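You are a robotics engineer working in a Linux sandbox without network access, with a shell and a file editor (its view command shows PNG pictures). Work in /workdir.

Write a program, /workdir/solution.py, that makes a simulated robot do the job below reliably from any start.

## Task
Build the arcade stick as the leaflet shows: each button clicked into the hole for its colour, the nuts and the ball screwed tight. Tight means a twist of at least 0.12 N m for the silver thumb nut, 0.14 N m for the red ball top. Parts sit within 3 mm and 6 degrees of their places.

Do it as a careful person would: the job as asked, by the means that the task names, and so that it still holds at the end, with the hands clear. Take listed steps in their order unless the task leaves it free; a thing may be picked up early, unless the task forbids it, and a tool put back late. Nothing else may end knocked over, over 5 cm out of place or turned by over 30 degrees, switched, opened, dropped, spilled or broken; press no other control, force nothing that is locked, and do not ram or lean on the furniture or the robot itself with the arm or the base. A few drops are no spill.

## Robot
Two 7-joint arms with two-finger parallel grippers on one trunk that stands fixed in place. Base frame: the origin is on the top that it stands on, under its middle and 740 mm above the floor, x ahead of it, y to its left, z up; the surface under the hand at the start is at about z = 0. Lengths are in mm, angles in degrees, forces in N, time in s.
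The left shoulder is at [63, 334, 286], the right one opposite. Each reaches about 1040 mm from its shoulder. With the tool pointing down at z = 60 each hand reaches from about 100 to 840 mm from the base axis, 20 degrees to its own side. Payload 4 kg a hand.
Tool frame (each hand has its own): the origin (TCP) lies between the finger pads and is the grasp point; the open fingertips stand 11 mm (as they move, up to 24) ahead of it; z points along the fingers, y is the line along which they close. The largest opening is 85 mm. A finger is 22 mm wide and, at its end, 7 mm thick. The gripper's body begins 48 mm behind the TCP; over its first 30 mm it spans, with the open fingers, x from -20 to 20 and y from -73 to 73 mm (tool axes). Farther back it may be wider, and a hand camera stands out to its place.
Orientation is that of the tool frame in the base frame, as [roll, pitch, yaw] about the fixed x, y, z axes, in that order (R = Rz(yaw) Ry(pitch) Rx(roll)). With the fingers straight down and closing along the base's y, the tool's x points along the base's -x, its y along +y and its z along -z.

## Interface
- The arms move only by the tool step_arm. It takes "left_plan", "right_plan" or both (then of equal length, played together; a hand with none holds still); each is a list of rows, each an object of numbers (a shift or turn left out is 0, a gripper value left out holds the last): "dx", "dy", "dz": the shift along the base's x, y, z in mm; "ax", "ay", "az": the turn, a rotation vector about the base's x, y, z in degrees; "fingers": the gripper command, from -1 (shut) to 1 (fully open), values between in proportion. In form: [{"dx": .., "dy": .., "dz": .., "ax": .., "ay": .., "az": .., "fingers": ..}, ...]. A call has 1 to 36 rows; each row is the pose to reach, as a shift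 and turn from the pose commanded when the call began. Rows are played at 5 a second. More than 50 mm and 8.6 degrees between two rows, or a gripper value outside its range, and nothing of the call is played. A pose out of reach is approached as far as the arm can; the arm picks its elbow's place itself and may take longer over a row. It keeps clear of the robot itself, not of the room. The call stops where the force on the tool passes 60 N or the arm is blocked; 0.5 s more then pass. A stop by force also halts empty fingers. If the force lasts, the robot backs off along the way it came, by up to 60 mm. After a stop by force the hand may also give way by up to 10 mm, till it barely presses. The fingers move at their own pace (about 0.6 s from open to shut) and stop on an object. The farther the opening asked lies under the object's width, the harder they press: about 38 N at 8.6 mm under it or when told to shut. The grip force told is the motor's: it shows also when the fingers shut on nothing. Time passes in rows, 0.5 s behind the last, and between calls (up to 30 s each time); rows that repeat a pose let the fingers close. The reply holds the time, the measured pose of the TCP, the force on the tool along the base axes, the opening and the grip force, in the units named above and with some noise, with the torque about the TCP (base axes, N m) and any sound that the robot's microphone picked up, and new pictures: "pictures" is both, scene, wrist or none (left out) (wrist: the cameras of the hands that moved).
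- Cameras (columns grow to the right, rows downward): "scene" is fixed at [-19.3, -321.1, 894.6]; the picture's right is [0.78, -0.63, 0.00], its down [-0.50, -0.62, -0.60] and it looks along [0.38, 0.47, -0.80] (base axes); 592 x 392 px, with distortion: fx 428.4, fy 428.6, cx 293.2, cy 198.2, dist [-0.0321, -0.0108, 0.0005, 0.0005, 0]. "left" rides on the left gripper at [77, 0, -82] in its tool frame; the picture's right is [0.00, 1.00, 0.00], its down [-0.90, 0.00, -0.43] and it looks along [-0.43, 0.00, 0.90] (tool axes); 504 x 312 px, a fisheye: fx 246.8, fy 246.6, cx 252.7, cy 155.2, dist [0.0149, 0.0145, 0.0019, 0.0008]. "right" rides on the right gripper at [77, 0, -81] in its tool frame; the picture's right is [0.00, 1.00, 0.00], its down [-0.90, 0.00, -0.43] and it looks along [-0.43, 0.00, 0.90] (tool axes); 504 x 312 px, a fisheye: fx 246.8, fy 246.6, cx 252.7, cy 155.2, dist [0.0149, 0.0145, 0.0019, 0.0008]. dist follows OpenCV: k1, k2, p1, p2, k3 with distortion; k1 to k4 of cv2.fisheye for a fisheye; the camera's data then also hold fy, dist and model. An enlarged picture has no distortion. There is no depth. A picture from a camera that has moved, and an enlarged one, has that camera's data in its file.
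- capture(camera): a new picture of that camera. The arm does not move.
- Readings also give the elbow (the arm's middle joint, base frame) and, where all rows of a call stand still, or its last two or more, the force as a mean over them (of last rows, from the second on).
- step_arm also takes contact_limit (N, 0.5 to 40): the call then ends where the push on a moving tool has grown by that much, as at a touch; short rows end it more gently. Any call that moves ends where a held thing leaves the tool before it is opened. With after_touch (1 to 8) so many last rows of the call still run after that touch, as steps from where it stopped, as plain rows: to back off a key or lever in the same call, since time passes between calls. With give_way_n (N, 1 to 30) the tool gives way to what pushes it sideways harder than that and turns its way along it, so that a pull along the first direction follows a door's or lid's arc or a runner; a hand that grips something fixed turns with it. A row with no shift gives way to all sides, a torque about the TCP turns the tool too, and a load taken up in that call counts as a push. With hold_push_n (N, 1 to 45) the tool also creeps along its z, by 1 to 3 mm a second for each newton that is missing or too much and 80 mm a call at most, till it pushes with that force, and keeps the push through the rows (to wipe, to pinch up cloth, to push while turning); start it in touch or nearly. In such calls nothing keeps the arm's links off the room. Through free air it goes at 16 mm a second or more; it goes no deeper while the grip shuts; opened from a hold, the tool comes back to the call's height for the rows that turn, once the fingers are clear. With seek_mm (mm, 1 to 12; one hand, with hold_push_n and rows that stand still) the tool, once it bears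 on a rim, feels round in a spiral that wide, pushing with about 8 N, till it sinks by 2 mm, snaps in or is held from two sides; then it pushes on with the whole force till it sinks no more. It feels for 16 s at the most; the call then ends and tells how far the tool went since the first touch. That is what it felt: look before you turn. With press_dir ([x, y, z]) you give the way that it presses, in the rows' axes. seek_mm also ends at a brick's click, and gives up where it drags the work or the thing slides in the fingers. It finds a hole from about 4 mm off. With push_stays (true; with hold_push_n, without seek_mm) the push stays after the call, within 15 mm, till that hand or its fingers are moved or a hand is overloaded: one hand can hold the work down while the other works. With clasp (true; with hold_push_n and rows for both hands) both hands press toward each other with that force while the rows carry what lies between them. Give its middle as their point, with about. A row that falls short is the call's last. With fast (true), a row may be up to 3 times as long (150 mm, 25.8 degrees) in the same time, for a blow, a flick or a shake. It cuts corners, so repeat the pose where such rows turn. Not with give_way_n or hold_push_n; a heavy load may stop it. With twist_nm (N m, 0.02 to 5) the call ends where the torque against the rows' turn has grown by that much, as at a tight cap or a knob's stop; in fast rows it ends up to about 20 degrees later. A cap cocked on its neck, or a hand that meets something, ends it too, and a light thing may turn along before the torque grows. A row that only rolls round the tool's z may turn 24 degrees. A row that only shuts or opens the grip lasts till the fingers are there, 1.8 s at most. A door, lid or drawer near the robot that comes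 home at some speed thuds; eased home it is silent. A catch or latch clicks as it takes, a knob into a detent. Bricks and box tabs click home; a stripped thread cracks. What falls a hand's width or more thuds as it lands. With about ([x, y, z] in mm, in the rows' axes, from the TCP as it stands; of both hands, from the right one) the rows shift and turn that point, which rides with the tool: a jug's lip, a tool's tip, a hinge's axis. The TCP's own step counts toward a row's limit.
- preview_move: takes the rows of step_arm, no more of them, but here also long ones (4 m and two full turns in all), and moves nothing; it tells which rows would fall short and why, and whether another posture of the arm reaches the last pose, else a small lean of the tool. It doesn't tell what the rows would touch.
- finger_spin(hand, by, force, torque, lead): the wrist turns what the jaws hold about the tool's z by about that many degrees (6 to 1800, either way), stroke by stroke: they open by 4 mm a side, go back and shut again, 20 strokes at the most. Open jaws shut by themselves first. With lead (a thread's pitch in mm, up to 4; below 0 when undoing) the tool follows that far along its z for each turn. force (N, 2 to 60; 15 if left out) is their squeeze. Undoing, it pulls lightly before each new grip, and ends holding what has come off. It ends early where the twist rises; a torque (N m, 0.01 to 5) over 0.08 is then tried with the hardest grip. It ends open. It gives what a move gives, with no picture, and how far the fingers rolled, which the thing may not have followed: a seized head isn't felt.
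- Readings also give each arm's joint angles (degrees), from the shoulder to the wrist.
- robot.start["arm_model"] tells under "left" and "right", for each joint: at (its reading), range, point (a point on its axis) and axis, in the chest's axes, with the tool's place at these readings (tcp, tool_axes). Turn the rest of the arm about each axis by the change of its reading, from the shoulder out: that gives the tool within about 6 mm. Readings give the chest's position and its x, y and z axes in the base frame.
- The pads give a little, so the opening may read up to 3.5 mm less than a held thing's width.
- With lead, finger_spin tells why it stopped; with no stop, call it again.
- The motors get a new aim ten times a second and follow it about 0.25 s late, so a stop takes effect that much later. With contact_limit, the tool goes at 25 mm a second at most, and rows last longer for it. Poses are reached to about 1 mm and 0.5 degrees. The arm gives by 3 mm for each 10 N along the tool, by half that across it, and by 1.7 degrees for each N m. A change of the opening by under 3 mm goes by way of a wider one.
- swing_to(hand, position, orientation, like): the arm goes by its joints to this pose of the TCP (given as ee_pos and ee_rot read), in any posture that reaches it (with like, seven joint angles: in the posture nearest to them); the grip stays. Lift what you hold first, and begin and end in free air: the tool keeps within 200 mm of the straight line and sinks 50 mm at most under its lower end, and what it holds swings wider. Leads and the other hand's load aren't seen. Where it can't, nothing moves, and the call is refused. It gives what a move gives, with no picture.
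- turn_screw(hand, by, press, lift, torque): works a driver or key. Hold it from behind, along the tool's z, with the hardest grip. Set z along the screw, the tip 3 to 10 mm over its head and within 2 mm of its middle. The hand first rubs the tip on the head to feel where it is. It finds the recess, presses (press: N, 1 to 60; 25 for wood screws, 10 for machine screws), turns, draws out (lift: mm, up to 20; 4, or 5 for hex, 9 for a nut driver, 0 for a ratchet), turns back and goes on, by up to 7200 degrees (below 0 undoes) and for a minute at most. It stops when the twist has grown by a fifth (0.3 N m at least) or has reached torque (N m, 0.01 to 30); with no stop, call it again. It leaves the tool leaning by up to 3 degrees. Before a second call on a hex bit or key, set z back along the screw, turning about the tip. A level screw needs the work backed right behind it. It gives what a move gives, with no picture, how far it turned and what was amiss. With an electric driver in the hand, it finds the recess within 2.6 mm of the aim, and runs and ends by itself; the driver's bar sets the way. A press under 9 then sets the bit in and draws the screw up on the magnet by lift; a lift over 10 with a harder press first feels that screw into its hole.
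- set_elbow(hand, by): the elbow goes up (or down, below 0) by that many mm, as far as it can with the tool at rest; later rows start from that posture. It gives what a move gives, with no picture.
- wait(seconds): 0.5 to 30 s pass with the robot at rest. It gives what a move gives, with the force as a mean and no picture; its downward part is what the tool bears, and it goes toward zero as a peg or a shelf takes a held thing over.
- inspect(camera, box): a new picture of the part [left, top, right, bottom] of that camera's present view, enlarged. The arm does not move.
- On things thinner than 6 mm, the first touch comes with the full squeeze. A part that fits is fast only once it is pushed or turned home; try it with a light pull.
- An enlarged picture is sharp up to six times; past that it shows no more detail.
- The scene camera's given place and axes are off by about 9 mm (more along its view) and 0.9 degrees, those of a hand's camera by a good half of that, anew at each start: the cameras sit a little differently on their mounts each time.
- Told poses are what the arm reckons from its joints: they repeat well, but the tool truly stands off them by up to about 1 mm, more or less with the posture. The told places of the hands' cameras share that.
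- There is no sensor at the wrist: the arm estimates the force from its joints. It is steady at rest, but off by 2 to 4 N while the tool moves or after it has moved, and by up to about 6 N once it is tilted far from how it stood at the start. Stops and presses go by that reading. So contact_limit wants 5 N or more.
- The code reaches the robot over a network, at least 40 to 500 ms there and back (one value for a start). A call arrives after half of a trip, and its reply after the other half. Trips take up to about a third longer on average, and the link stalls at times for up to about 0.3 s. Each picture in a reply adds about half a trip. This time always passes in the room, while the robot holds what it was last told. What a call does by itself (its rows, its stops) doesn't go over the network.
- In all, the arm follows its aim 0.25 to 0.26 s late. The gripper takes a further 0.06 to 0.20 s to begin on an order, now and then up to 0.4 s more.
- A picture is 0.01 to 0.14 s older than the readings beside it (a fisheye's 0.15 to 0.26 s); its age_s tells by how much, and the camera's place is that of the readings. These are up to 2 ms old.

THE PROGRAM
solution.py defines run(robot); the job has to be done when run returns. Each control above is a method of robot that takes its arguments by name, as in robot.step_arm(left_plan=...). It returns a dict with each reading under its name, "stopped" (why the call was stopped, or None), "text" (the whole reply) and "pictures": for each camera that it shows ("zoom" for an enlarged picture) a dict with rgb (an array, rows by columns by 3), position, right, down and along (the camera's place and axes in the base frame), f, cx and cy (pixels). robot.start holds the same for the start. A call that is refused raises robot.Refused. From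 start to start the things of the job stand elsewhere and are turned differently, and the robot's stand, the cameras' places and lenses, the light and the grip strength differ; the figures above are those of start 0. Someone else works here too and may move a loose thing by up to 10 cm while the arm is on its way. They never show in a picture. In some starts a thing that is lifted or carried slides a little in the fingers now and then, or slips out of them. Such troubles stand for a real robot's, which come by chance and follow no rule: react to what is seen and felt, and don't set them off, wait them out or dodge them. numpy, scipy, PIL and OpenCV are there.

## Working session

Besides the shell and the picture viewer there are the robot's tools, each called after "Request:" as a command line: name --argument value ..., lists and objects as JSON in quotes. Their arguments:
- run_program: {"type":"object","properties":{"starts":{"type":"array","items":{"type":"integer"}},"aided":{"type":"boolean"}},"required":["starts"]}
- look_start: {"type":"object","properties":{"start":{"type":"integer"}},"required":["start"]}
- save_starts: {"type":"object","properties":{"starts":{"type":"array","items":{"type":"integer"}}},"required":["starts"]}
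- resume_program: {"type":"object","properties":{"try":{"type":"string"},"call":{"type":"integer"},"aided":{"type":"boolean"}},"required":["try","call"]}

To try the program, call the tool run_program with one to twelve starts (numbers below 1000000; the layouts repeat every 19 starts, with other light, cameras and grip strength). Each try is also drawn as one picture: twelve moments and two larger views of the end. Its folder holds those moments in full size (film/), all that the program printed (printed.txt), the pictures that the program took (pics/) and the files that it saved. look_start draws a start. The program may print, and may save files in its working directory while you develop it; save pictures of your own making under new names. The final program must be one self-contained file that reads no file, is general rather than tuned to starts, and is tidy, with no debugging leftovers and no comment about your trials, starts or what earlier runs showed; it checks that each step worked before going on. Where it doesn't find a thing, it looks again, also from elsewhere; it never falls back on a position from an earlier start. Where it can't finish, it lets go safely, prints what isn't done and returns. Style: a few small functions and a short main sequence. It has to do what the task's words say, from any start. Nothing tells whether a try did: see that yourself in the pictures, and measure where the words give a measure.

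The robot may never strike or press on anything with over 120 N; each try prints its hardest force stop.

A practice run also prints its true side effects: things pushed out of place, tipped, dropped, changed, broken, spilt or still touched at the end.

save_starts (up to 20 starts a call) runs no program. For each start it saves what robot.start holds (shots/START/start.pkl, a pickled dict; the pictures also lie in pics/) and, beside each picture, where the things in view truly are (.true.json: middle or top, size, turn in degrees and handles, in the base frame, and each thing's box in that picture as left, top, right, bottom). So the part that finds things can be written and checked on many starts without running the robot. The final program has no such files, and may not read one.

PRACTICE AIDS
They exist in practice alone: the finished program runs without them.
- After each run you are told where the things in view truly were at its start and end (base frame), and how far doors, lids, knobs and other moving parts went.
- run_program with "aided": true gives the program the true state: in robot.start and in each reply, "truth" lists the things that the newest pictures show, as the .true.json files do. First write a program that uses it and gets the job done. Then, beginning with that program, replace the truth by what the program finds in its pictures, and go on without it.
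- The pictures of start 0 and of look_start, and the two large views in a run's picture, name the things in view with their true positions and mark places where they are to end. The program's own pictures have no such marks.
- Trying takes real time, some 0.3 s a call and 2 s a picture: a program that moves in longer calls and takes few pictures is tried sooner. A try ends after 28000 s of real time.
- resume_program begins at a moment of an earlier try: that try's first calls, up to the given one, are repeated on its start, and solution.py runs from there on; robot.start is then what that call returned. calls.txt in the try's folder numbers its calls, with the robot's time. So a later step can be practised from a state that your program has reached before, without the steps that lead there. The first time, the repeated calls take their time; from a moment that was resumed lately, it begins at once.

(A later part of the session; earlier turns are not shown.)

```bash
cd /workdir; cat dev/s3_kit.py dev/s4_table.py
```

```text
# ---------------------------------------------------------------- the kit
# Places are given in the frame of the panel's top face, with the lever towards -x.

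LEVER = (-80, -8)
STUDS = [(x, y) for x in (-111, 111) for y in (-71, 71)]
HOLES = {"black": [(x, 62) for x in (-60, -20, 20, 60)],
         "red": [(-20, 6), (-20, -35)], "yellow": [(20, 18), (20, -23)],
         "green": [(60, 18), (60, -23)], "blue": [(100, 12), (100, -29)]}
BORES = ([(*hole, 12 if colour == "black" else 15) for colour in HOLES for hole in HOLES[colour]]
         + [(*LEVER, 12)])
PANEL_ON_RAILS, PANEL_ON_CASE, PANEL_THICKNESS = 18.0, 52.0, 4.0


def sides(x, y, z, half_x, half_y, contrast, count=16):
    """The four straight sides of a level rectangle."""
    return [moved(frame((x, y, z), (0, 0, yaw)),
                  np.array([[t, -half, 0, 1, 0, 0, contrast] for t in np.linspace(10 - run, run - 10, count)]))
            for yaw, run, half in ((0, half_x, half_y), (90, half_y, half_x),
                                   (180, half_x, half_y), (270, half_y, half_x))]


def near_rims(eye, bores):
    """The rims of the holes on the eye's side, where their walls do not show."""
    rims = [rim((x, y, 0), radius - 0.1, 1) for x, y, radius in bores]
    return [ring[np.cross(ring[:, 3:6], UP)[:, :2] @ unit(eye[:2] - bore[:2]) > -0.1] for ring, bore in zip(rims, bores)]


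def panel_shape(eye):
    return np.vstack(near_rims(eye, BORES))


def case_shape(eye):
    studs = [flanks(eye, x, y, 2.5, -0.5, 8.5, -1, 8) for x, y in STUDS]
    return np.vstack(studs + [flanks(eye, *LEVER, 4.5, 7, 29), flanks(eye, *LEVER, 2.9, 35, 40)])


def case_outline(eye):
    rims = sides(0, 0, -PANEL_THICKNESS, 125, 85, 0)
    return np.vstack(rims + sides(40, -5, -43.7, 65, 42, 0) + sides(*LEVER, -13, 31, 31, 0))


def drawings():
    """Rough top views of the panel and the case on the table, for searching."""
    x, y = np.meshgrid(np.arange(-132, 133, 4), np.arange(-92, 93, 4))
    plate = (abs(x) < 125) & (abs(y) < 85)
    panel, case = np.empty((2, *x.shape, 3), np.float32)
    panel[:], case[:] = (0.55, 0.5, 0.45), (0.7, 0.6, 0.52)
    panel[plate], case[plate] = 0.9, 0.42
    panel[(abs(x + 3) < 94) & (abs(y + 70) < 3)] = (0.85, 0.55, 0.55)
    for hole_x, hole_y, radius in BORES:
        panel[np.hypot(x - hole_x, y - hole_y) < radius] = 0.45
    case[(abs(x - 36) < 59) & (abs(y + 4) < 38)] = (0.42, 0.68, 0.52)
    case[(abs(x - LEVER[0]) < 30) & (abs(y - LEVER[1]) < 30)] = 0.62
    return panel, case


Kind = namedtuple("Kind", [
    "name", "shape", "colour", "seats",
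    "ring",     # radius and height of its clearest edge
    "par",      # the support that its shape has in a fair picture
    "feet",     # heights at which its foot may stand: on the table or on the holder
    "height",
    "width",    # where it is gripped
    "tips",     # height of the fingertips over its foot
    "entry",    # height of its foot over the panel where it first meets its seat,
    "rest",     # where it is let go,
    "home",     # and where it is to end
    "thread"])  # its pitch and the torque to tighten it with (N m), or None
Part = namedtuple("Part", "kind point")


def button(colour):
    bore, seen_as, par = (12, "grey", 0.68) if colour == "black" else (15, colour, 0.83)
    shape = turned_shape([(bore - 4, 0, 8), (bore - 0.3, 13, 24), (bore + 1.5, 24, 26.7), (bore - 2.5, 28, 33.2)])
    return Kind(f"{colour} button", shape, seen_as, HOLES[colour], ring=(bore + 1.5, 26.7), par=par, feet=(0,),
                height=34, width=2 * bore + 3, tips=20, entry=0, rest=-16, home=-24, thread=None)


NUT = Kind("thumb nut", turned_shape([(9.8, 0, 13)], 2.75), "grey", STUDS, ring=(9.8, 13), par=0.86, feet=(0,),
           height=13, width=19.6, tips=2, entry=11.5, rest=4.5, home=0, thread=(0.8, 0.22))
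BUTTONS = [button(colour) for colour in HOLES]
SLEEVE = Kind("sleeve", turned_shape([(7, 0, 42)], 5), "grey", [LEVER], ring=(6, 42), par=0.78, feet=(0, 6),
              height=42, width=14, tips=20, entry=42, rest=-12, home=-12, thread=None)
DISC = Kind("dust disc", turned_shape([(19, 0, 2)], 7.5), "grey", [LEVER], ring=(19, 2), par=0.76, feet=(0, 14),
            height=2, width=38, tips=-5, entry=42, rest=7, home=0, thread=None)
BALL = Kind("ball top", ball_shape(17.5, 15.5), "red", [LEVER], ring=(18, 15.5), par=0.9, feet=(0, 6),
            height=33, width=35, tips=5.5, entry=42, rest=38, home=32, thread=(1.0, 0.26))
KINDS = [NUT, *BUTTONS, SLEEVE, DISC, BALL]


def fitted_shape(kind):
    """The shape of what shows of a part above the panel, in the frame of its seat."""
    def shape(eye):
        outline = moved(frame(kind.home * UP), kind.shape(eye - kind.home * UP))
        return outline[outline[:, 2] > -0.1]
    return shape


def top_shape(fitted):
    """The shape of the seated panel with these parts in it: its edges, and the holes that are still open."""
    holes = [bore for bore in BORES if all(gap(bore, part.point) > 1 for part in fitted)]
    return lambda eye: np.vstack(sides(0, 0, 0, 125, 85, -1, 50) + near_rims(eye, holes))

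# ---------------------------------------------------------------- finding parts

CELL, TALL = 1.5, 1000.0
CELLS = np.stack(np.meshgrid(np.arange(-160, 800, CELL), np.arange(-460, 640, CELL), [0.0]), -1)[:, :, 0]
HUES = {"red": 3, "wood": 50, "yellow": 86, "green": 150, "blue": -135}


def white_of(views):
    """The colour of the brightest things in the views that are not overexposed."""
    colours = np.vstack([view.image.reshape(-1, 3)[::7] for view in views])
    colours = colours[colours.max(1) < 0.98]
    return np.median(colours[colours.min(1) > np.percentile(colours.min(1), 90)], 0)


def tints_of(colours):
    """The logarithms of red over green and of green over blue, along the first axis; nought for white."""
    return np.moveaxis(-2 * np.diff(np.log(colours + 0.02)), -1, 0)


def colour_of(views, kind, point, pale):
    """The colour of a part at this place, told by its hue. Spots that are dark, or as pale as this, are grey."""
    radius, height = kind.ring
    spots = np.array([circle(point + up * height * UP, out * radius) for out, up in ((0.8, 1), (0.55, 0.6))])
    seen = np.vstack([sample(view.image, view.pixels(spots)) / view.camera.white for view in views]).reshape(-1, 3)
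    seen = seen[seen.min(1) < 1]
    tints = tints_of(seen)
    tinted = np.hypot(*tints) * np.clip(4 * seen.max(1) - 0.6, 0, 1) > pale
    hues = np.abs(wrap(bearing(tints)[tinted, None] - list(HUES.values()))).argmin(1)
    votes = np.bincount(hues, minlength=len(HUES)) * [2, 1, 2, 2, 2]
    return list(HUES)[votes.argmax()] if votes.max() > (~tinted).sum() else "grey"


def ring_fit(view, radius, height):
    """How well a level ring fits the picture over each cell, give or take a cell."""
    span = int(radius / CELL) + 2
    x, y = np.meshgrid(*[CELL * np.arange(-span, span + 1)] * 2)
    weight = np.exp(-((np.hypot(x, y) - radius) / CELL) ** 2)
    field = np.nan_to_num(edge_field(sample(view.image, view.pixels(CELLS + height * UP)), 1))
    fit = sum(cv2.filter2D(field[..., i], -1, weight * wave(2 * np.arctan2(y, x)))
              for i, wave in enumerate((np.cos, np.sin)))
    return cv2.dilate(fit / weight.sum(), np.ones((3, 3)))


def rings(views, radius, height):
    """The cells over which at least two views show this ring."""
    fits = np.sort([ring_fit(view, radius, height) for view in views], 0)
    fit = cv2.GaussianBlur(fits[-2:].mean(0), (0, 0), 1)
    return CELLS[(fit == cv2.dilate(fit, np.ones((7, 7)))) & (fit > 0.45)]


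def likeness(views, kind, point):
    """How well the views of a place, but for the worst few, agree with the kind's shape: up to 1."""
    pose = frame(point)
    scores = np.array([view.support(moved(pose, outline_in(view, kind.shape, pose)), grid(3, 1), 1) for view in views])
    scores = scores[np.isfinite(scores).all(1)] / kind.par
    if len(scores) < 2:
        return 0.0
    scores = np.minimum(scores[np.argsort(scores.max(1))[len(scores) // 3:]], 1)
    return 0.7 * scores.max(1).mean() + 0.3 * scores.mean(0).max()


def sightings(views, kinds):
    """Everything in the views that looks like a part of these kinds, with its likeness."""
    places, found = {}, []
    for kind in kinds:
        for foot in kind.feet:
            ring = kind.ring[0], kind.ring[1] + foot
            if ring not in places:
                places[ring] = rings(views, *ring)
            found += [(likeness(views, kind, point), Part(kind, point)) for point in places[ring] + foot * UP
                      if colour_of(views, kind, point, 0.22) == kind.colour]
    return sorted([pair for pair in found if pair[0] > 0.68], key=lambda pair: -pair[0])


def share_out(found, wanted):
    """The sightings that best make up the wanted kinds; each spot holds one part at most."""
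    spots, choices = [], {}
    for score, part in found:
        spot = next((i for i, point in enumerate(spots) if gap(point, part.point) < 22), len(spots))
        spots += [part.point] * (spot == len(spots))
        choices.setdefault((part.kind.name, spot), (score, part))
    table = [[choices.get((kind.name, spot), (0, None)) for spot in range(len(spots))] for kind in wanted]
    scores = np.reshape([score for line in table for score, _ in line], (len(wanted), len(spots)))
    return [table[i][j][1] for i, j in zip(*linear_sum_assignment(scores, maximize=True)) if scores[i, j]]


def pinpoint(views, kind, points):
    """The exact place of a part that close views show near one of the points, and its likeness there."""
    pose = max((search_near(views, kind.shape, frame(point), grid(8, 1), 0.8) for point in points),
               key=lambda match: match[1])[0]
    pose, quality = align(views, kind.shape, pose, (0, 1), (2, 1, 0.7))
    support = search_near(views, kind.shape, pose, grid(0.5, 0.5), 0.8)[1] / kind.par
    alike = colour_of(views, kind, pose[:3, 3], 0.4) == kind.colour
    return pose[:3, 3], support * min(1, 0.5 + quality) * alike


def identify(view, part):
    """The part that a close view shows where this one was thought to be, or None."""
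    kinds = [kind for kind in KINDS if kind.colour == part.kind.colour]
    matches = [pinpoint([view], kind, [part.point if kind is part.kind else (*part.point[:2], kind.feet[-1])])
               for kind in kinds]
    best = int(np.argmax([score + 0.1 * (kind is part.kind) for kind, (_, score) in zip(kinds, matches)]))
    return Part(kinds[best], matches[best][0]) if matches[best][1] > 0.78 else None


def relief_of(view):
    """For each cell the lowest height at which the view shows bare wood behind it, so free air."""
    warm, yellow = tints_of(cv2.GaussianBlur(view.image, (0, 0), 0.8) / view.camera.white)
    wood = (warm > 0.12) & (0.4 * warm < yellow) & (yellow < 1.6 * warm)
    wood = cv2.morphologyEx(wood.astype(np.float32), cv2.MORPH_OPEN, np.ones((7, 7)))
    relief = np.full(CELLS.shape[:2], TALL, np.float32)
    for height in (300, 250, 200, 160, 130, 100, 80, 60, 45, 30, 15, 0):
        relief[sample(wood, view.pixels(CELLS + height * UP)) > 0.9] = height
    return relief
```

```bash
cd /workdir; cat dev/s5_hand.py dev/s6_bench.py
```

```text
# ---------------------------------------------------------------- arms

SIDE = {"left": 1, "right": -1}
OPEN = 85.0
UPPER_ARM, FOREARM, WRIST = 420.8, 314.4, 309.5
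CRUISE = 170.0          # a height of the TCP at which anything held clears the work
CAMERA_IN_TOOL = frame((76.8, 0, -82.1), (0, -25.5, 0)) @ frame(turn=(0, 0, 90))


def tip_reach(opening):
    """How far the fingertips stand ahead of the TCP; the fingers swing on parallel links."""
    return np.sqrt(57.0 ** 2 - (opening / 2 - 5.5) ** 2) - 33.0


def finger_corners(opening):
    """The corners of each finger in the tool's frame."""
    profile = [(12, 0, 0), (12, 9, 0), (12, 0, 38), (18, 36, 55)]
    return [[(x, side * (opening / 2 + out), tip_reach(opening) + 1 - up) for half, out, up in profile
             for x in (-half, half)] for side in (1, -1)]


def hull(opening):
    """Points on the outside of the fingers, the gripper's body, its camera and the wrist."""
    profile = [(0, 0), (7, 0), (15, 10), (24, 25), (32, 40), (38, 55)]
    fingers = [(x, side * min(opening / 2 + out, 73), tip_reach(opening) - up)
               for out, up in profile for x in (-11, 0, 11) for side in (1, -1)]
    body = [(x, y, -80) for x in (-30, 0, 30) for y in (-70, -45, 0, 45, 70)]
    camera = [(x, y, -66) for x in (55, 78, 100) for y in (-25, 0, 25)]
    return np.vstack([fingers, body, camera] + [rim((0, 0, z), 48, count=12)[:, :3] for z in (-130, -250)])


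def plumb(pose):
    """Where the TCP would be if the tool hung straight down from the wrist of this pose."""
    return apply(pose, -WRIST * UP) - WRIST * UP


def euler(axes, angles):
    return Rotation.from_euler(axes, angles, degrees=True)


def row(shift=(0, 0, 0), turn=(0, 0, 0)):
    return dict(zip(("dx", "dy", "dz", "ax", "ay", "az"), map(float, (*shift, *turn))))


class Hand:
    """One arm with its gripper and camera. Both hands share one dict of readings."""

    def __init__(self, robot, name, readings):
        self.robot, self.name, self.readings = robot, name, readings
        self.shoulder = np.add(robot.start["chest position"], [*robot.start["arm_model"][name]["point"][0][:2], 0])
        self.lens = robot.start["pictures"][name]
        self.camera = SimpleNamespace(mount=np.eye(4), white=np.ones(3, np.float32))
        self.aim = self.pose
        self.load = np.empty((0, 3))      # the corners of what it holds, in the tool's frame
        self.grasp = None                 # how it holds a loose part
        self.parked = False

    def call(self, control, **arguments):
        reply = getattr(self.robot, control)(**arguments)
        self.readings.update(reply)
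        self.aim = self.pose
        if len(self.load) and self.opening < 4:
            self.load, self.grasp = np.empty((0, 3)), None
            raise Setback(f"the {self.name} hand lost what it held")
        return reply

    def read(self, what):
        return self.readings[f"{self.name}_{what}"]

    @property
    def pose(self):
        pose = frame(self.read("ee_pos"))
        pose[:3, :3] = euler("xyz", self.read("ee_rot")).as_matrix()
        return pose

    @property
    def point(self):
        return self.pose[:3, 3]

    @property
    def opening(self):
        return self.read("gripper_width")

    def ceiling(self, point):
        """The greatest height of the TCP over this place, fingers down."""
        return np.sqrt(max(731 ** 2 - gap(point, self.shoulder) ** 2, 0)) - 24

    def reaches(self, point):
        """Whether the TCP gets to this point from above, without the elbow leaning out backwards."""
        nearest = max(np.sqrt(max(246 ** 2 - (point[2] + 24) ** 2, 0)), 165 + 0.4 * point[2])
        return gap(point, self.shoulder) > nearest and self.ceiling(point) > max(point[2], 135)

    def attains(self, pose):
        """Whether the hand gets down to this pose, with the wrist clear of its stops all the way."""
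        low, high = self.wrist(pose), self.wrist(self.over(pose))
        return self.reaches(plumb(pose)) and max(abs(low), abs(high), abs(high - low)) < 165

    def posture(self, pose):
        """The seven angles of the arm at a pose: elbow up, and drawn in from the side, where a wall may stand."""
        wrist, side = apply(pose, -WRIST * UP) - self.shoulder, SIDE[self.name]
        azimuth = bearing(wrist) - side * np.clip(side * bearing(wrist) + 5, 0, 30)
        ahead = wrist @ towards(azimuth)
        cosine = (wrist @ wrist + UPPER_ARM ** 2 - FOREARM ** 2) / (2 * UPPER_ARM * np.hypot(ahead, wrist[2]))
        pitch = np.degrees(np.arctan2(ahead, wrist[2]) - np.arccos(min(cosine, 1)))
        forearm = euler("ZY", (azimuth, pitch)).inv().apply(wrist) - UPPER_ARM * UP
        elbow = bearing(forearm), np.degrees(np.arccos(unit(forearm)[2]))
        rest = (euler("ZY", (azimuth, pitch)) * euler("ZY", elbow)).inv() * Rotation.from_matrix(pose[:3, :3] * (-1, -1, 1))
        return np.r_[azimuth, pitch, elbow, rest.as_euler("ZYZ", degrees=True)]

    def wrist(self, pose):
        """The last joint's angle at a pose, anticlockwise from above."""
        return -self.posture(pose)[6]

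    def stance(self, point, wrist):
        return tool_pose(point, wrist - self.wrist(tool_pose(point, 0)))

    def over(self, pose):
        """The pose for travelling, straight over this one."""
        return raised(pose, min(CRUISE - pose[2, 3], self.ceiling(plumb(pose)) - plumb(pose)[2]))

    def sweep(self, start, goal, points):
        """Where points of the tool pass in a swing."""
        angles = np.linspace(self.posture(start), self.posture(goal), 20)
        upper_arm = euler("ZYZ", angles[:, :3])
        forearm = upper_arm * euler("YZ", angles[:, 3:5])
        tool = forearm * euler("YZ", angles[:, 5:] + (0, 180))
        wrist = self.shoulder + upper_arm.apply(UPPER_ARM * UP) + forearm.apply(FOREARM * UP)
        return wrist[:, None] + (points + WRIST * UP) @ tool.inv().as_matrix()

    def swing(self, goal):
        """Goes to a pose by the joints, so that the elbow's place is known."""
        side = SIDE[self.name]
        like = self.posture(goal) * (-side, 1, side, 1, side, 1, side)
        angles = Rotation.from_matrix(goal[:3, :3]).as_euler("xyz", degrees=True)
        try:
            stopped = self.call("swing_to", hand=self.name, position=goal[:3, 3].tolist(), orientation=angles.tolist(),
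                                like=like.tolist())["stopped"]
        except self.robot.Refused as refusal:
            raise NoWay(f"no way for the {self.name} arm: {refusal}") from None
        if stopped:
            raise Setback(stopped)

    def play(self, rows, **options):
        """Plays rows and keeps track of the commanded pose; returns whether they were played to the end."""
        last = [rows[-1].get(key, 0) for key in ("dx", "dy", "dz", "ax", "ay", "az")]
        aim = frame(self.aim[:3, 3] + last[:3], last[3:]) @ frame(turn=turn_of(self.aim))
        ended = not self.call("step_arm", **{f"{self.name}_plan": rows}, **options)["stopped"]
        if ended and "hold_push_n" not in options:
            self.aim = aim
        return ended

    def way_to(self, goal):
        return goal[:3, 3] - self.aim[:3, 3], turn_of(goal @ np.linalg.inv(self.aim))

    def can_move(self, goal):
        preview = self.robot.preview_move(**{f"{self.name}_plan": [row(*self.way_to(goal))]})
        return "would fall short" not in preview["text"]

    def move(self, goal, step=30.0, opening=None, **options):
        """Goes to a nearby pose along a straight line; returns whether the way was free."""
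        shift, turn = self.way_to(goal)
        count = min(int(max(np.linalg.norm(shift) / step, np.linalg.norm(turn) / 8)) + 1, 36)
        rows = [row(share * shift, share * turn) for share in np.arange(1, count + 1) / count]
        if opening is not None:
            rows[0]["fingers"] = 2 * opening / OPEN - 1
        free = self.play(rows, **options)
        lag = np.linalg.inv(self.aim) @ self.pose
        trust = 0.3 if np.linalg.norm(lag[:3, 3]) < 2 and np.linalg.norm(turn_of(lag)) < 1 else 1
        self.aim = self.aim @ frame(trust * lag[:3, 3], trust * turn_of(lag))
        return free

    def descend(self, goal, step=5.0, opening=None):
        """Goes down where nothing should be in the way, ready to stop at a touch."""
        if not self.move(goal, step, opening, contact_limit=10):
            raise Setback(f"the {self.name} hand met something on its way down")

    def rise(self, opening=None):
        """Goes straight up to the height for travelling, gently at first."""
        if self.point[2] < self.over(self.aim)[2, 3] - 15:
            self.move(raised(self.aim, 15), step=6)
            self.move(self.over(self.aim))
        if opening:
            self.grip(opening)

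    def press(self, force, **options):
        self.play([row()] * 3, hold_push_n=force, press_dir=[0, 0, -1], **options)

    def grip(self, opening):
        self.play([{"fingers": 2 * opening / OPEN - 1}])

    def release(self, opening):
        self.load, self.grasp = np.empty((0, 3)), None
        self.grip(opening)

    def look(self, point, radius, at_load=False):
        """An enlarged picture of everything within the radius of a point."""
        x, y, z = apply(np.linalg.inv(self.pose @ CAMERA_IN_TOOL), point)
        middle = self.lens["f"] * np.arctan2(np.hypot(x, y), z) * unit(np.array([x, y]))
        return self.enlarge(middle, self.lens["f"] * np.arctan2(radius, np.linalg.norm([x, y, z])), at_load)

    def enlarge(self, middle, half, at_load=False):
        size = np.array(self.lens["rgb"].shape[1::-1])
        halves = np.minimum(max(half, 30), size / 2)
        middle = np.clip(np.add(middle, (self.lens["cx"], self.lens["cy"])), halves, size - halves)
        box = [int(round(edge)) for edge in (*(middle - halves), *(middle + halves))]
        blanks = finger_corners(self.opening) + ([self.load] if len(self.load) and not at_load else [])
        picture = self.robot.inspect(camera=self.name, box=box)["pictures"]["zoom"]
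        return View(picture, self.camera, [apply(self.pose, corners) for corners in blanks])


# ---------------------------------------------------------------- the work place

def plate_corners(margin=0):
    return [(x * (125 + margin), y * (85 + margin), 0) for x, y in ((1, 1), (-1, 1), (-1, -1), (1, -1))]


def cells_of(points):
    return np.round((np.asarray(points)[..., :2] - CELLS[0, 0, :2]) / CELL).astype(np.int32)


def paint(heights, corners, height):
    cv2.fillConvexPoly(heights, cells_of(corners), float(height))


class Bench:
    """Both hands, and all that is known of the things on the table."""

    def __init__(self, robot):
        readings = dict(robot.start)
        self.hands = [Hand(robot, name, readings) for name in SIDE]
        self.relief = None                  # for each cell, a height above which the air is free
        self.case = self.panel = None       # the pose of the panel's top: when seated, and now
        self.loose, self.fitted = [], []    # parts on the table; parts in the panel, in its frame
        self.refuted = []                   # sightings that a close look did not bear out
        self.last_seen = None               # where to search for a part that has gone astray
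        self.tried = None                   # the part and the seat that a hand last set out for
        self.done = []

    def seats(self, kind):
        """The seats that still wait for a part of this kind."""
        return [np.array([*seat, 0.0]) for seat in kind.seats
                if not any(part.kind is kind and gap(part.point, seat) < 1 for part in self.fitted)]

    def take_relief(self, views, panel):
        """Learns where there is free air from views that show the panel at this pose."""
        self.relief = np.min([relief_of(view) for view in views], 0)
        paint(self.relief, apply(self.case, plate_corners(15)), 0)
        paint(self.relief, apply(panel, plate_corners(15)), PANEL_ON_RAILS - PANEL_THICKNESS)

    def take_stock(self, views, panel):
        """Adds the parts that are still missed from views that show the panel at this pose."""
        def credible(score, part):
            on_plate = any((np.abs(apply(np.linalg.inv(pose), part.point)[:2]) < (130, 90)).all()
                           for pose in (self.case, panel))
            doubted = any(kind is part.kind and gap(point, part.point) < 12 for kind, point in self.refuted)
            return (not on_plate and (score > 0.85 or not doubted)
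                    and all(gap(part.point, other.point) > 26 for other in self.loose))

        wanted = [kind for kind in KINDS for _ in self.seats(kind)[sum(part.kind is kind for part in self.loose):]]
        found = sightings(views, [kind for kind in KINDS if kind in wanted])
        self.loose += share_out([sighting for sighting in found if credible(*sighting)], wanted)
        for kind, point in self.loose:
            paint(self.relief, circle(point, kind.ring[0] + 14), 0)

    def forget(self, part):
        self.loose = [other for other in self.loose if other is not part]

    def solids(self):
        """The outline and the height of each known thing."""
        top = self.case[2, 3]
        solids = [(apply(pose, plate_corners()), pose[2, 3]) for pose in (self.case, self.panel)]
        solids += [(circle(apply(self.case, (*LEVER, 0)), 7), top + 42), (circle((0, 0, 0), 35), TALL)]
        solids += [(circle(apply(self.case, (*stud, 0)), 3), top + 12) for stud in STUDS]
        solids += [(circle(hand.shoulder, 70), TALL) for hand in self.hands]
        solids += [(circle(point, kind.ring[0]), point[2] + kind.height) for kind, point in self.loose]
        return solids + [(circle(apply(self.case, point), radius), top + kind.home + height)
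                         for kind, point in self.fitted for radius, height in (kind.ring, (kind.ring[0] - 4, kind.height))]

    def clash(self):
        """A measure of how far points reach into things. Known things weigh more than the rough relief."""
        known = np.zeros_like(self.relief)
        for corners, height in sorted(self.solids(), key=lambda solid: solid[1]):
            paint(known, corners, height)
        other = cv2.morphologyEx(self.relief, cv2.MORPH_CLOSE, np.ones((7, 7)))
        margin = cv2.getStructuringElement(cv2.MORPH_ELLIPSE, (5, 5))
        maps = [cv2.GaussianBlur(cv2.dilate(heights, margin), (0, 0), blur) for heights, blur in ((known, 1.5), (other, 4))]

        def measure(points):
            columns, rows = np.clip(cells_of(points), 0, np.array(known.shape[::-1]) - 1).reshape(-1, 2).T
            depths = [np.clip(heights[rows, columns] - points[..., 2].ravel(), 0, 15).sum() for heights in maps]
            return 4 * depths[0] + depths[1]
        return measure

    def route(self, hand, goal):
        """The poses to swing through to a goal: a point between is added if the direct way is not clear."""
        if self.relief is None:
            return [goal]
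        clash, points, start = self.clash(), np.vstack([hull(hand.opening), hand.load]), hand.pose

        def cost(way):
            return sum(clash(hand.sweep(a, b, points)) + 0.3 * np.linalg.norm(a[:3, 3] - b[:3, 3]) + 50
                       + abs(hand.wrist(a) - hand.wrist(b)) for a, b in zip([start] + way, way))

        ways = [[goal]]
        if clash(hand.sweep(start, goal, points)) > 50:
            between = np.vstack([grid(240, 60) + (360, 100 * SIDE[hand.name], height) for height in (CRUISE, 260)])
            ways += [[hand.stance(point, wrist), goal] for point in filter(hand.reaches, between)
                     for wrist in (hand.wrist(start), hand.wrist(goal))]
        return min(ways, key=cost)

    def travel(self, hand, goal):
        self.call_up(hand)
        for pose in self.route(hand, goal):
            hand.swing(pose)

    def stand_ready(self, hand):
        """Takes a hand high over its own half of the table."""
        ready = hand.stance(np.array([360.0, 200 * SIDE[hand.name], 380]), np.clip(hand.wrist(hand.pose), -165, 165))
        if np.linalg.norm(ready[:3, 3] - hand.point) > 20:
            for pose in [ready] if hand.parked else self.route(hand, ready):
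                hand.swing(pose)
        hand.parked = False

    def call_up(self, hand):
        """Gives the table over to this hand: the other arm goes up out of the way."""
        for other in self.hands:
            if other is not hand and not other.parked:
                self.stand_ready(other)
                azimuth = -8 * SIDE[other.name]
                perch = frame(other.shoulder + 420 * towards(azimuth) + 435 * UP, azimuth * UP)
                other.swing(perch @ frame(turn=(0, -45, 0)) @ tool_pose((0, 0, 0), other.wrist(other.pose) + 180))
                other.parked = True
        if hand.parked:
            self.stand_ready(hand)

    def view_from(self, hand, station, wrist, target, radius):
        """A view of a target from the free pose nearest to a station."""
        clash, points = self.clash(), np.vstack([hull(hand.opening), hand.load])
        points_near = sorted(filter(hand.reaches, grid(250, 25) + station), key=lambda point: gap(point, station))
        poses = [hand.stance(point, wrist) for point in points_near[:80]]
        if not poses:
            raise Setback(f"the {hand.name} hand cannot get a view")
        self.travel(hand, min(poses, key=lambda pose: clash(apply(pose, points)) + gap(pose[:3, 3], station)))
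        return hand.look(target, radius)

    def views_round(self, hand, target, stations, radius):
        """Views of a target from over it; each station is a way ahead of it, a height and a turn of the wrist."""
        order = -1 if hand.wrist(hand.pose) > (stations[0][2] + stations[-1][2]) / 2 else 1
        return [self.view_from(hand, target + (ahead, 0, height), wrist, target, radius)
                for ahead, height, wrist in stations[::order]]
```

```bash
cd /workdir; cat dev/s7_panel.py dev/s8_parts.py
```

```text
# ---------------------------------------------------------------- the case and the panel

SURVEY = {"right": [(480, -20, -90), (270, -20, -90), (250, 50, 180), (250, -130, 180), (330, -170, 90), (520, -170, 90)],
          "left": [(250, 130, 180), (260, -40, 180), (270, 60, 90), (480, 60, 90), (470, 300, 90), (260, 300, 90)]}


def survey(bench, attempt):
    """Looks over the whole table with each hand in turn, from other places at each attempt."""
    views = []
    for hand in sorted(bench.hands[::-1], key=lambda hand: hand.parked):
        bench.call_up(hand)
        bench.stand_ready(hand)
        for x, y, heading in SURVEY[hand.name]:
            hand.swing(tool_pose((x + 25 * (attempt % 3), y, 370), heading + 10 * (attempt % 2)))
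            views.append(hand.enlarge((0, -25), 130))
        hand.camera.white = white_of(views[-len(SURVEY[hand.name]):])
    return views


def find_plates(bench, views):
    """Finds roughly where the panel and the case lie."""
    found = [max((search_plate(view, drawing, height) for view in views), key=lambda match: match[1])
             for drawing, height in zip(drawings(), (PANEL_ON_RAILS, 20))]
    if min(score for _, score in found) < 0.6:
        raise Setback("the panel or the case is not to be seen")
    bench.panel, bench.case = found[0][0], raised(found[1][0], PANEL_ON_CASE - 20)


def calibrate(bench, hand):
    """Finds how the hand's camera sits on its mount, and exactly where the panel is."""
    stations = [(-60, 200, -105), (60, 140, -35), (-50, 200, 35), (60, 150, 105)]
    panel, quality = fit_mount(bench.views_round(hand, bench.panel[:3, 3], stations, 130), panel_shape, bench.panel)
    if quality < 0.8 or np.linalg.norm(turn_of(hand.camera.mount)) > 3:
        hand.camera.mount = np.eye(4)
        raise Setback("the panel does not look as it should")
    bench.panel = panel


def measure_case(bench, hand):
    """Finds exactly where the case is. The rough search may have had it half a turn round its board."""
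    views = bench.views_round(hand, apply(bench.case, (20, 0, 0)), [(0, 200, -70), (0, 180, 30)], 160)
    guesses = bench.case, bench.case @ frame((80, -10, 0), 180 * UP)
    case = max((search_near(views, case_outline, guess, grid(24, 3), 3, range(-9, 10, 2)) for guess in guesses),
               key=lambda match: match[1])[0]
    case, outline_quality = align(views, case_outline, case, FLAT, (4, 3, 2, 1))
    case, stud_quality = align(views, case_shape, case, FLAT, (1.5, 1, 1))
    if min(outline_quality, stud_quality) < 0.45:
        raise Setback("the case does not look as it should")
    bench.case = case


def panel_grasp(bench, hand):
    """The best grasp through two wide holes clear of the rails, in the panel's frame, and the holes' distance."""
    clash, options = bench.clash(), []
    holes = [np.array([x, y, 0.0]) for x, y, radius in BORES if radius == 15 and x < 75]
    for (a, b), lean in product(permutations(holes, 2), (0, -8, 8)):
        span = gap(a, b)
        grasp = tool_pose((a + b) / 2 - 9 * UP, bearing(b - a) + 90, lean) @ frame(-tip_reach(span - 22) * UP)
        ends = bench.panel @ grasp, bench.case @ grasp
        if span < 90 and all(map(hand.attains, ends)):
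            cost = (gap(grasp[:3, 3], (0, 0)) + 0.3 * gap((grasp @ CAMERA_IN_TOOL)[:3, 3], (20, 0))
                    + max(55 - span, 0) + 3 * abs(lean) + 0.1 * abs(hand.wrist(ends[0]) - hand.wrist(ends[1]))
                    + sum(clash(apply(raised(end, 12), hull(span - 7))) for end in ends))
            options.append((cost, grasp, span))
    if not options:
        raise Unfinished("the panel is out of reach")
    return min(options, key=lambda option: option[0])[1:]


def panel_in_sight(hand, guess, free):
    """The pose of the panel right under the hand."""
    view = hand.look([*apply(hand.pose, (25, 0, 0))[:2], guess[2, 3]], 85, at_load=True)
    pose, quality = align([view], panel_shape, guess, free, (4, 3, 2, 1, 1))
    if quality < 0.6:
        raise Setback("the panel is not where it was")
    return pose


def pick_panel(bench, hand):
    """Lifts the panel. Returns its pose in the tool's frame and the opening that lets go of it."""
    grasp, span = panel_grasp(bench, hand)
    bench.travel(hand, hand.over(bench.panel @ grasp))
    hand.descend(raised(bench.panel @ grasp, 45), opening=span - 7)
    bench.panel = panel_in_sight(hand, bench.panel, FLAT)
    hand.descend(raised(bench.panel @ grasp, 12))
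    hand.descend(bench.panel @ grasp, step=4)
    hand.grip(0)
    if not 17 < span - hand.opening < 34:
        hand.release(span - 7)
        raise Setback("the fingers missed the panel's holes")
    held = np.linalg.inv(hand.pose) @ bench.panel
    hand.load = apply(held, np.vstack(sides(0, 0, -PANEL_THICKNESS, 130, 90, 0))[:, :3])
    hand.rise()
    return held, span - 7


def lies_on(panel, case):
    off = np.linalg.inv(case) @ panel
    return np.linalg.norm(off[:3, 3]) < 2.5 and np.linalg.norm(turn_of(off)) < 1.3


def seat_panel(bench, hand, held):
    """Lowers the held panel over the lever and the studs; returns whether it came to lie flat."""
    bench.travel(hand, hand.over(bench.case @ np.linalg.inv(held)))
    for aside in ((0, 0), (0.7, 0), (-0.7, 0), (0, 0.7), (0, -0.7)):
        for height in (24, 17):
            held = np.linalg.inv(hand.pose) @ panel_in_sight(hand, hand.pose @ held, FREE)
            goal = frame((*aside, 0)) @ bench.case @ np.linalg.inv(held)
            if hand.point[2] > goal[2, 3] + 60:
                hand.move(raised(goal, 55), step=20)
            hand.descend(raised(goal, height))
        hand.move(raised(goal, -3), step=2, contact_limit=10)
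        panel = panel_in_sight(hand, hand.pose @ held, FREE)
        if lies_on(panel, bench.case):
            return True
        held = np.linalg.inv(hand.pose) @ panel
        hand.move(raised(hand.aim, 22), step=5)
    return False


def mount_panel(bench, attempt):
    """Steps 1 and 2 of the leaflet. Takes stock of the loose parts on the way."""
    views = survey(bench, attempt)
    find_plates(bench, views)
    bench.take_relief(views, bench.panel)
    hand = min(bench.hands, key=lambda hand: gap(hand.shoulder, bench.panel[:3, 3]))
    calibrate(bench, hand)
    measure_case(bench, hand)
    held, opening = pick_panel(bench, hand)
    rails = bench.panel
    if not seat_panel(bench, hand, held):
        hand.rise()
        bench.travel(hand, hand.over(rails @ np.linalg.inv(held)))
        hand.move(raised(rails @ np.linalg.inv(held), -3), step=5, contact_limit=10)
        hand.release(opening)
        raise Setback("the panel does not go onto the studs")
    hand.release(opening)
    hand.rise(OPEN)
    bench.panel = bench.case
    check_panel(bench, hand)
    calibrate(bench, next(other for other in bench.hands if other is not hand))
    bench.take_relief(views, rails)
    bench.take_stock(views, rails)


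def check_panel(bench, hand):
    """Measures the seated panel anew from where the hand is, and searches for it if it has been moved."""
    shape, view = top_shape(bench.fitted), hand.look(apply(bench.case, (10, 0, 0)), 130)
    pose, quality = align([view], shape, bench.case, FLAT, (3, 2, 1, 1))
    if quality < 0.6:
        views = bench.views_round(hand, bench.case[:3, 3], [(0, 250, -50), (0, 250, 50)], 230)
        pose = search_near(views, shape, bench.case, grid(111, 3), 3, range(-30, 31, 3))[0]
        pose, quality = align(views, shape, pose, FLAT, (4, 3, 2, 1, 1))
        if quality > 0.6:
            bench.case = bench.panel = pose
        raise Setback("the case is not where it was")
    bench.case = bench.panel = pose


# ---------------------------------------------------------------- the loose parts

WRISTS = range(-165, 166, 15)
Grip = namedtuple("Grip", "kind foot lean")     # the foot's place in the tool's frame, and the tool's lean


def usual_grip(kind, lean, room=TALL):
    """The grip for a part with this much room under its foot."""
    tips = tool_pose((max(kind.tips, 0.5 - room) + lean / 8) * UP, 0, lean)
    return Grip(kind, apply(np.linalg.inv(tips), (0, 0, 0)) + tip_reach(kind.width) * UP, lean)


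def holding(grip, foot, heading):
    """The tool's pose when the part's foot is at this point."""
    return tool_pose(foot, heading, grip.lean) @ frame(-grip.foot)


def hands_for(bench, kind, point):
    return [hand for hand in bench.hands if hand.reaches(point + (kind.tips + 23) * UP)]


def headings(bench, hand, grip, foot):
    """The cost and the heading of clearly different ways to hold a part at a place, the freest first."""
    clash, options, distinct = bench.clash(), [], []
    on_panel = foot[2] > 20
    points = hull(grip.kind.width + (6 if on_panel else 14))
    for wrist in WRISTS:
        heading = heading_of(hand.stance(foot, wrist))
        pose = holding(grip, foot, heading)
        if hand.attains(pose):
            sight = on_panel * gap((pose @ CAMERA_IN_TOOL)[:3, 3], bench.case[:3, 3])
            options.append((clash(apply(pose, points)) + 0.2 * sight + 0.1 * abs(wrist - hand.wrist(hand.pose)), heading))
    for cost, heading in sorted(options):
        if all(abs(wrap(heading - taken)) > 25 for _, taken in distinct):
            distinct.append((cost, heading))
    return distinct


def choose_grip(bench, hand, kind, places, attempt):
    """An upright or a leaning grip, whichever is freer at these places; the other one after two failures."""
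    def cost(grip):
        return 6 * grip.lean + sum(min(headings(bench, hand, grip, foot), default=(1e6,))[0] for foot in places)

    return sorted((usual_grip(kind, lean, places[0][2]) for lean in (0, 12)), key=cost)[attempt % 4 == 2]


def approach(bench, hand, grip, foot, attempt=0):
    """Travels to over a place with the freest turn of the wrist, and returns the heading."""
    for _, heading in headings(bench, hand, grip, foot)[attempt % 2:][:6]:
        try:
            bench.travel(hand, hand.over(holding(grip, foot, heading)))
        except NoWay:
            continue
        if hand.can_move(holding(grip, foot, heading)):
            return heading
    raise Setback(f"the {hand.name} hand finds no way down")


def look_around(bench, hand, point):
    """Searches the surroundings of a place for the parts that are missed."""
    wrist = np.clip(hand.wrist(hand.pose), -165, 165)
    bench.take_stock([bench.view_from(hand, point * (1, 1, 0) + 80 * towards(angle) + 290 * UP, wrist, point, 170)
                      for angle in (180, 60, -60)], bench.panel)


def find_level(bench, hand, part):
    """Tells from two sides whether a part stands on the table or on the holder."""
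    kind, point = part
    views = bench.views_round(hand, point + kind.height / 2 * UP, [(0, 150, -60), (0, 150, 60)], 50)
    point, score = pinpoint(views, kind, [(*point[:2], foot) for foot in kind.feet])
    if score < 0.65:
        bench.refuted.append(part)
        raise Setback(f"the {kind.name} is not where it was")
    return Part(kind, point)


def confirm(bench, hand, part):
    """Takes a close look at a part, and returns its exact place."""
    seen = identify(hand.look(part.point + part.kind.height / 2 * UP, 36), part)
    if seen is None:
        bench.refuted.append(part)
        raise Setback(f"the {part.kind.name} is not where it was")
    if seen.kind is not part.kind:
        bench.loose = [other for other in bench.loose if other.kind is not seen.kind] + [seen]
        raise Setback(f"what looked like a {part.kind.name} is a {seen.kind.name}")
    return seen.point


def pick(bench, hand, part, bound_for, attempt):
    """Lifts a part off the table, with a grip that also suits the places it is bound for."""
    kind = part.kind
    bench.forget(part)
    bench.last_seen = part.point
    if len(kind.feet) > 1:
        part = find_level(bench, hand, part)
    grip = choose_grip(bench, hand, kind, [part.point, *bound_for], attempt)
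    heading = approach(bench, hand, grip, part.point, attempt)
    over_top = kind.height - kind.tips
    hand.descend(raised(holding(grip, part.point, heading), max(over_top + 20, 48 - kind.tips)), opening=kind.width + 14)
    point = confirm(bench, hand, part)
    hand.descend(raised(holding(grip, point, heading), over_top + 6))
    hand.descend(holding(grip, point, heading), step=4)
    grip = grip._replace(foot=apply(np.linalg.inv(hand.pose), point) * (1, 0, 1))
    hand.grip(0)
    if abs(hand.opening - kind.width + 0.5) > 3:
        hand.release(kind.width + 14)
        raise Setback(f"the fingers did not close on a {kind.name}")
    corners = np.vstack([circle(point + z * UP, kind.ring[0])[::4] for z in (0, kind.height)])
    hand.load, hand.grasp = apply(np.linalg.inv(hand.pose), corners), grip
    hand.rise()


def check_load(hand):
    """Looks at the part in the fingers, and notes where it has slid to."""
    kind = hand.grasp.kind
    if abs(hand.opening - kind.width + 0.5) > 3:
        raise Setback(f"the {kind.name} has shifted in the fingers")
    held = frame(apply(hand.pose, hand.grasp.foot), heading_of(hand.pose) * UP)
    view = hand.look(held[:3, 3] + kind.height / 2 * UP, 32, at_load=True)
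    pose, quality = align([view], kind.shape, held, (0, 1), (3, 2, 1, 0.6))
    if quality > 0.5 and gap(pose[:3, 3], held[:3, 3]) > 1.5:
        hand.grasp = hand.grasp._replace(foot=apply(np.linalg.inv(hand.pose), pose[:3, 3]))


def lower(hand, goal, kind):
    """Lowers the held part into its seat, feeling for the way if it meets a rim. Returns whether it is in."""
    hand.descend(raised(goal, kind.entry - kind.rest + 8))
    hand.move(raised(goal, -2), step=2.5, contact_limit=7)
    for feel in ({}, {"seek_mm": 4}, {"seek_mm": 4}):
        if hand.point[2] > goal[2, 3] + 2.5:
            hand.press(10, **feel)
    return hand.point[2] < goal[2, 3] + 2.5


def insert(bench, hand, seat):
    """Puts the held part into a seat, and lets go of it."""
    kind = hand.grasp.kind
    for retry in range(3):
        foot = apply(bench.case, seat + kind.rest * UP)
        heading = approach(bench, hand, hand.grasp, foot, retry)
        bench.last_seen = foot
        check_load(hand)
        check_panel(bench, hand)
        if lower(hand, holding(hand.grasp, apply(bench.case, seat + kind.rest * UP), heading), kind):
            hand.release(kind.width + 6)
            bench.last_seen = None
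            return
        hand.rise()
    raise Setback(f"the {kind.name} does not go in")


def click(bench, hand, part):
    """Presses a button, which stands in its hole under the hand, home with the shut fingertips."""
    goal = hand.aim.copy()
    goal[:3, 3] = apply(bench.case, part.point + (part.kind.home + part.kind.height) * UP) - tip_reach(0) * goal[:3, 2]
    hand.move(raised(goal, 15), step=8)
    hand.grip(0)
    hand.move(raised(goal, -3), step=2.5, contact_limit=10)
    hand.press(18)
    if abs(hand.point[2] - goal[2, 3]) > 3:
        raise Setback(f"the {part.kind.name} does not go home")


def is_seated(bench, hand, part):
    """Whether a look from where the hand is shows a part in its seat, home or not."""
    check_panel(bench, hand)
    kind, pose = part.kind, bench.case @ frame(part.point)
    view = hand.look(apply(pose, max(kind.home, 0) * UP), 40)
    shifts = np.vstack([grid(1.5, 0.5) + height * UP for height in np.arange(0, kind.rest - kind.home + 1)])
    return search_near([view], fitted_shape(kind), pose, shifts, 0.8)[1] > 0.7 * kind.par


def put_down(bench, hand, takers):
    """Stands the held part on a free spot that these hands reach."""
    grip, clash = hand.grasp, bench.clash()
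    room = np.vstack([circle((0, 0, z), radius) for radius, z in ((1, 3), (20, 3), (40, 3), (65, 40), (100, 100))])
    spots = [spot for spot in grid(300, 15) + (300, 80, 0) if all(taker.reaches(spot + 40 * UP) for taker in takers)]
    spot = min(spots, key=lambda spot: clash(spot + room) + 0.2 * gap(spot, hand.point))
    heading = approach(bench, hand, grip, spot)
    hand.descend(raised(holding(grip, spot, heading), 18))
    hand.move(raised(holding(grip, spot, heading), -3), step=2, contact_limit=6)
    hand.release(grip.kind.width + 14)
    hand.rise(OPEN)
    bench.loose.append(Part(grip.kind, spot))
    bench.last_seen = None


def fetch(bench, kind, foot, attempt):
    """Gets a part of this kind into a hand that reaches the place, and returns that hand."""
    if bench.last_seen is not None:
        point, bench.last_seen = bench.last_seen, None
        look_around(bench, next(hand for hand in bench.hands if not hand.parked), point)
    if not any(part.kind is kind for part in bench.loose):
        bench.take_stock(survey(bench, attempt + 1), bench.panel)
    takers = hands_for(bench, kind, foot)
    options = [(hand, part) for part in bench.loose if part.kind is kind for hand in hands_for(bench, kind, part.point)]
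    if not options:
        raise Setback(f"no {kind.name} is to be seen within reach")
    hand, part = min(options, key=lambda pair: (pair[0] not in takers, pair[0].parked,
                                                len(hands_for(bench, kind, pair[1].point))))
    if hand not in takers:
        pick(bench, hand, part, [], attempt)
        put_down(bench, hand, bench.hands)
        hand, part = takers[0], bench.loose[-1]
    pick(bench, hand, part, [foot], attempt)
    return hand


def visit(bench, hand, part, attempt):
    """Takes an empty hand to over a seat. Returns the grip and the heading for working there."""
    foot = apply(bench.case, part.point + part.kind.rest * UP)
    grip = choose_grip(bench, hand, part.kind, [foot], attempt)
    heading = approach(bench, hand, grip, foot, attempt)
    check_panel(bench, hand)
    return grip, heading


def fit(bench, part, attempt):
    """Fills a seat. After a setback it first looks whether the part has got there all the same."""
    kind, foot = part.kind, apply(bench.case, part.point + part.kind.rest * UP)
    hand = min(hands_for(bench, kind, foot), key=lambda hand: hand.parked, default=None)
    if hand is None:
        raise Unfinished(f"the seat of a {kind.name} is out of reach")
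    if not (bench.tried is part and visit(bench, hand, part, 0) and is_seated(bench, hand, part)):
        hand = fetch(bench, kind, foot, attempt)
        bench.tried = part
        insert(bench, hand, part.point)
    if kind in BUTTONS:
        click(bench, hand, part)
    hand.rise(OPEN)
    if not is_seated(bench, hand, part):
        bench.last_seen = foot
        raise Setback(f"the {kind.name} is not in its place")
    bench.fitted.append(part)
    bench.last_seen = None


def tighten(bench, part, attempt):
    """Screws a part down until it is tight, in short strokes where the camera has no room to go round.

    The farther arm does it, as its elbow swings inwards.
    """
    kind, (lead, torque) = part.kind, part.kind.thread
    foot = apply(bench.case, part.point)
    hand = max(hands_for(bench, kind, foot), key=lambda hand: gap(hand.shoulder, foot))
    grip, heading = visit(bench, hand, part, attempt)
    foot = apply(bench.case, part.point + (kind.home + 1.5) * UP)
    roomy = not grip.lean and bench.clash()(circle(holding(grip, foot, heading)[:3, 3] + 66 * UP, 105)) < 30
    start = holding(grip, foot, heading) @ frame(turn=(0, 0, 0 if roomy else -30))
    hand.descend(raised(start, kind.height + 10), opening=kind.width + 10)
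    hand.descend(start, step=4)
    stroke, stopped = 720 if roomy else 60, None
    for _ in range(3600 // stroke):
        stopped = hand.call("finger_spin", hand=hand.name, by=stroke, force=15, torque=torque, lead=lead)["stopped"]
        if stopped:
            break
        hand.move(holding(grip, foot, heading_of(hand.pose)) if roomy else start)
    hand.rise(OPEN)
    if "rose to the torque" not in (stopped or ""):
        raise Setback(f"the {kind.name} did not come tight")
    if not is_seated(bench, hand, part):
        raise Setback(f"the {kind.name} is not in its place")
```

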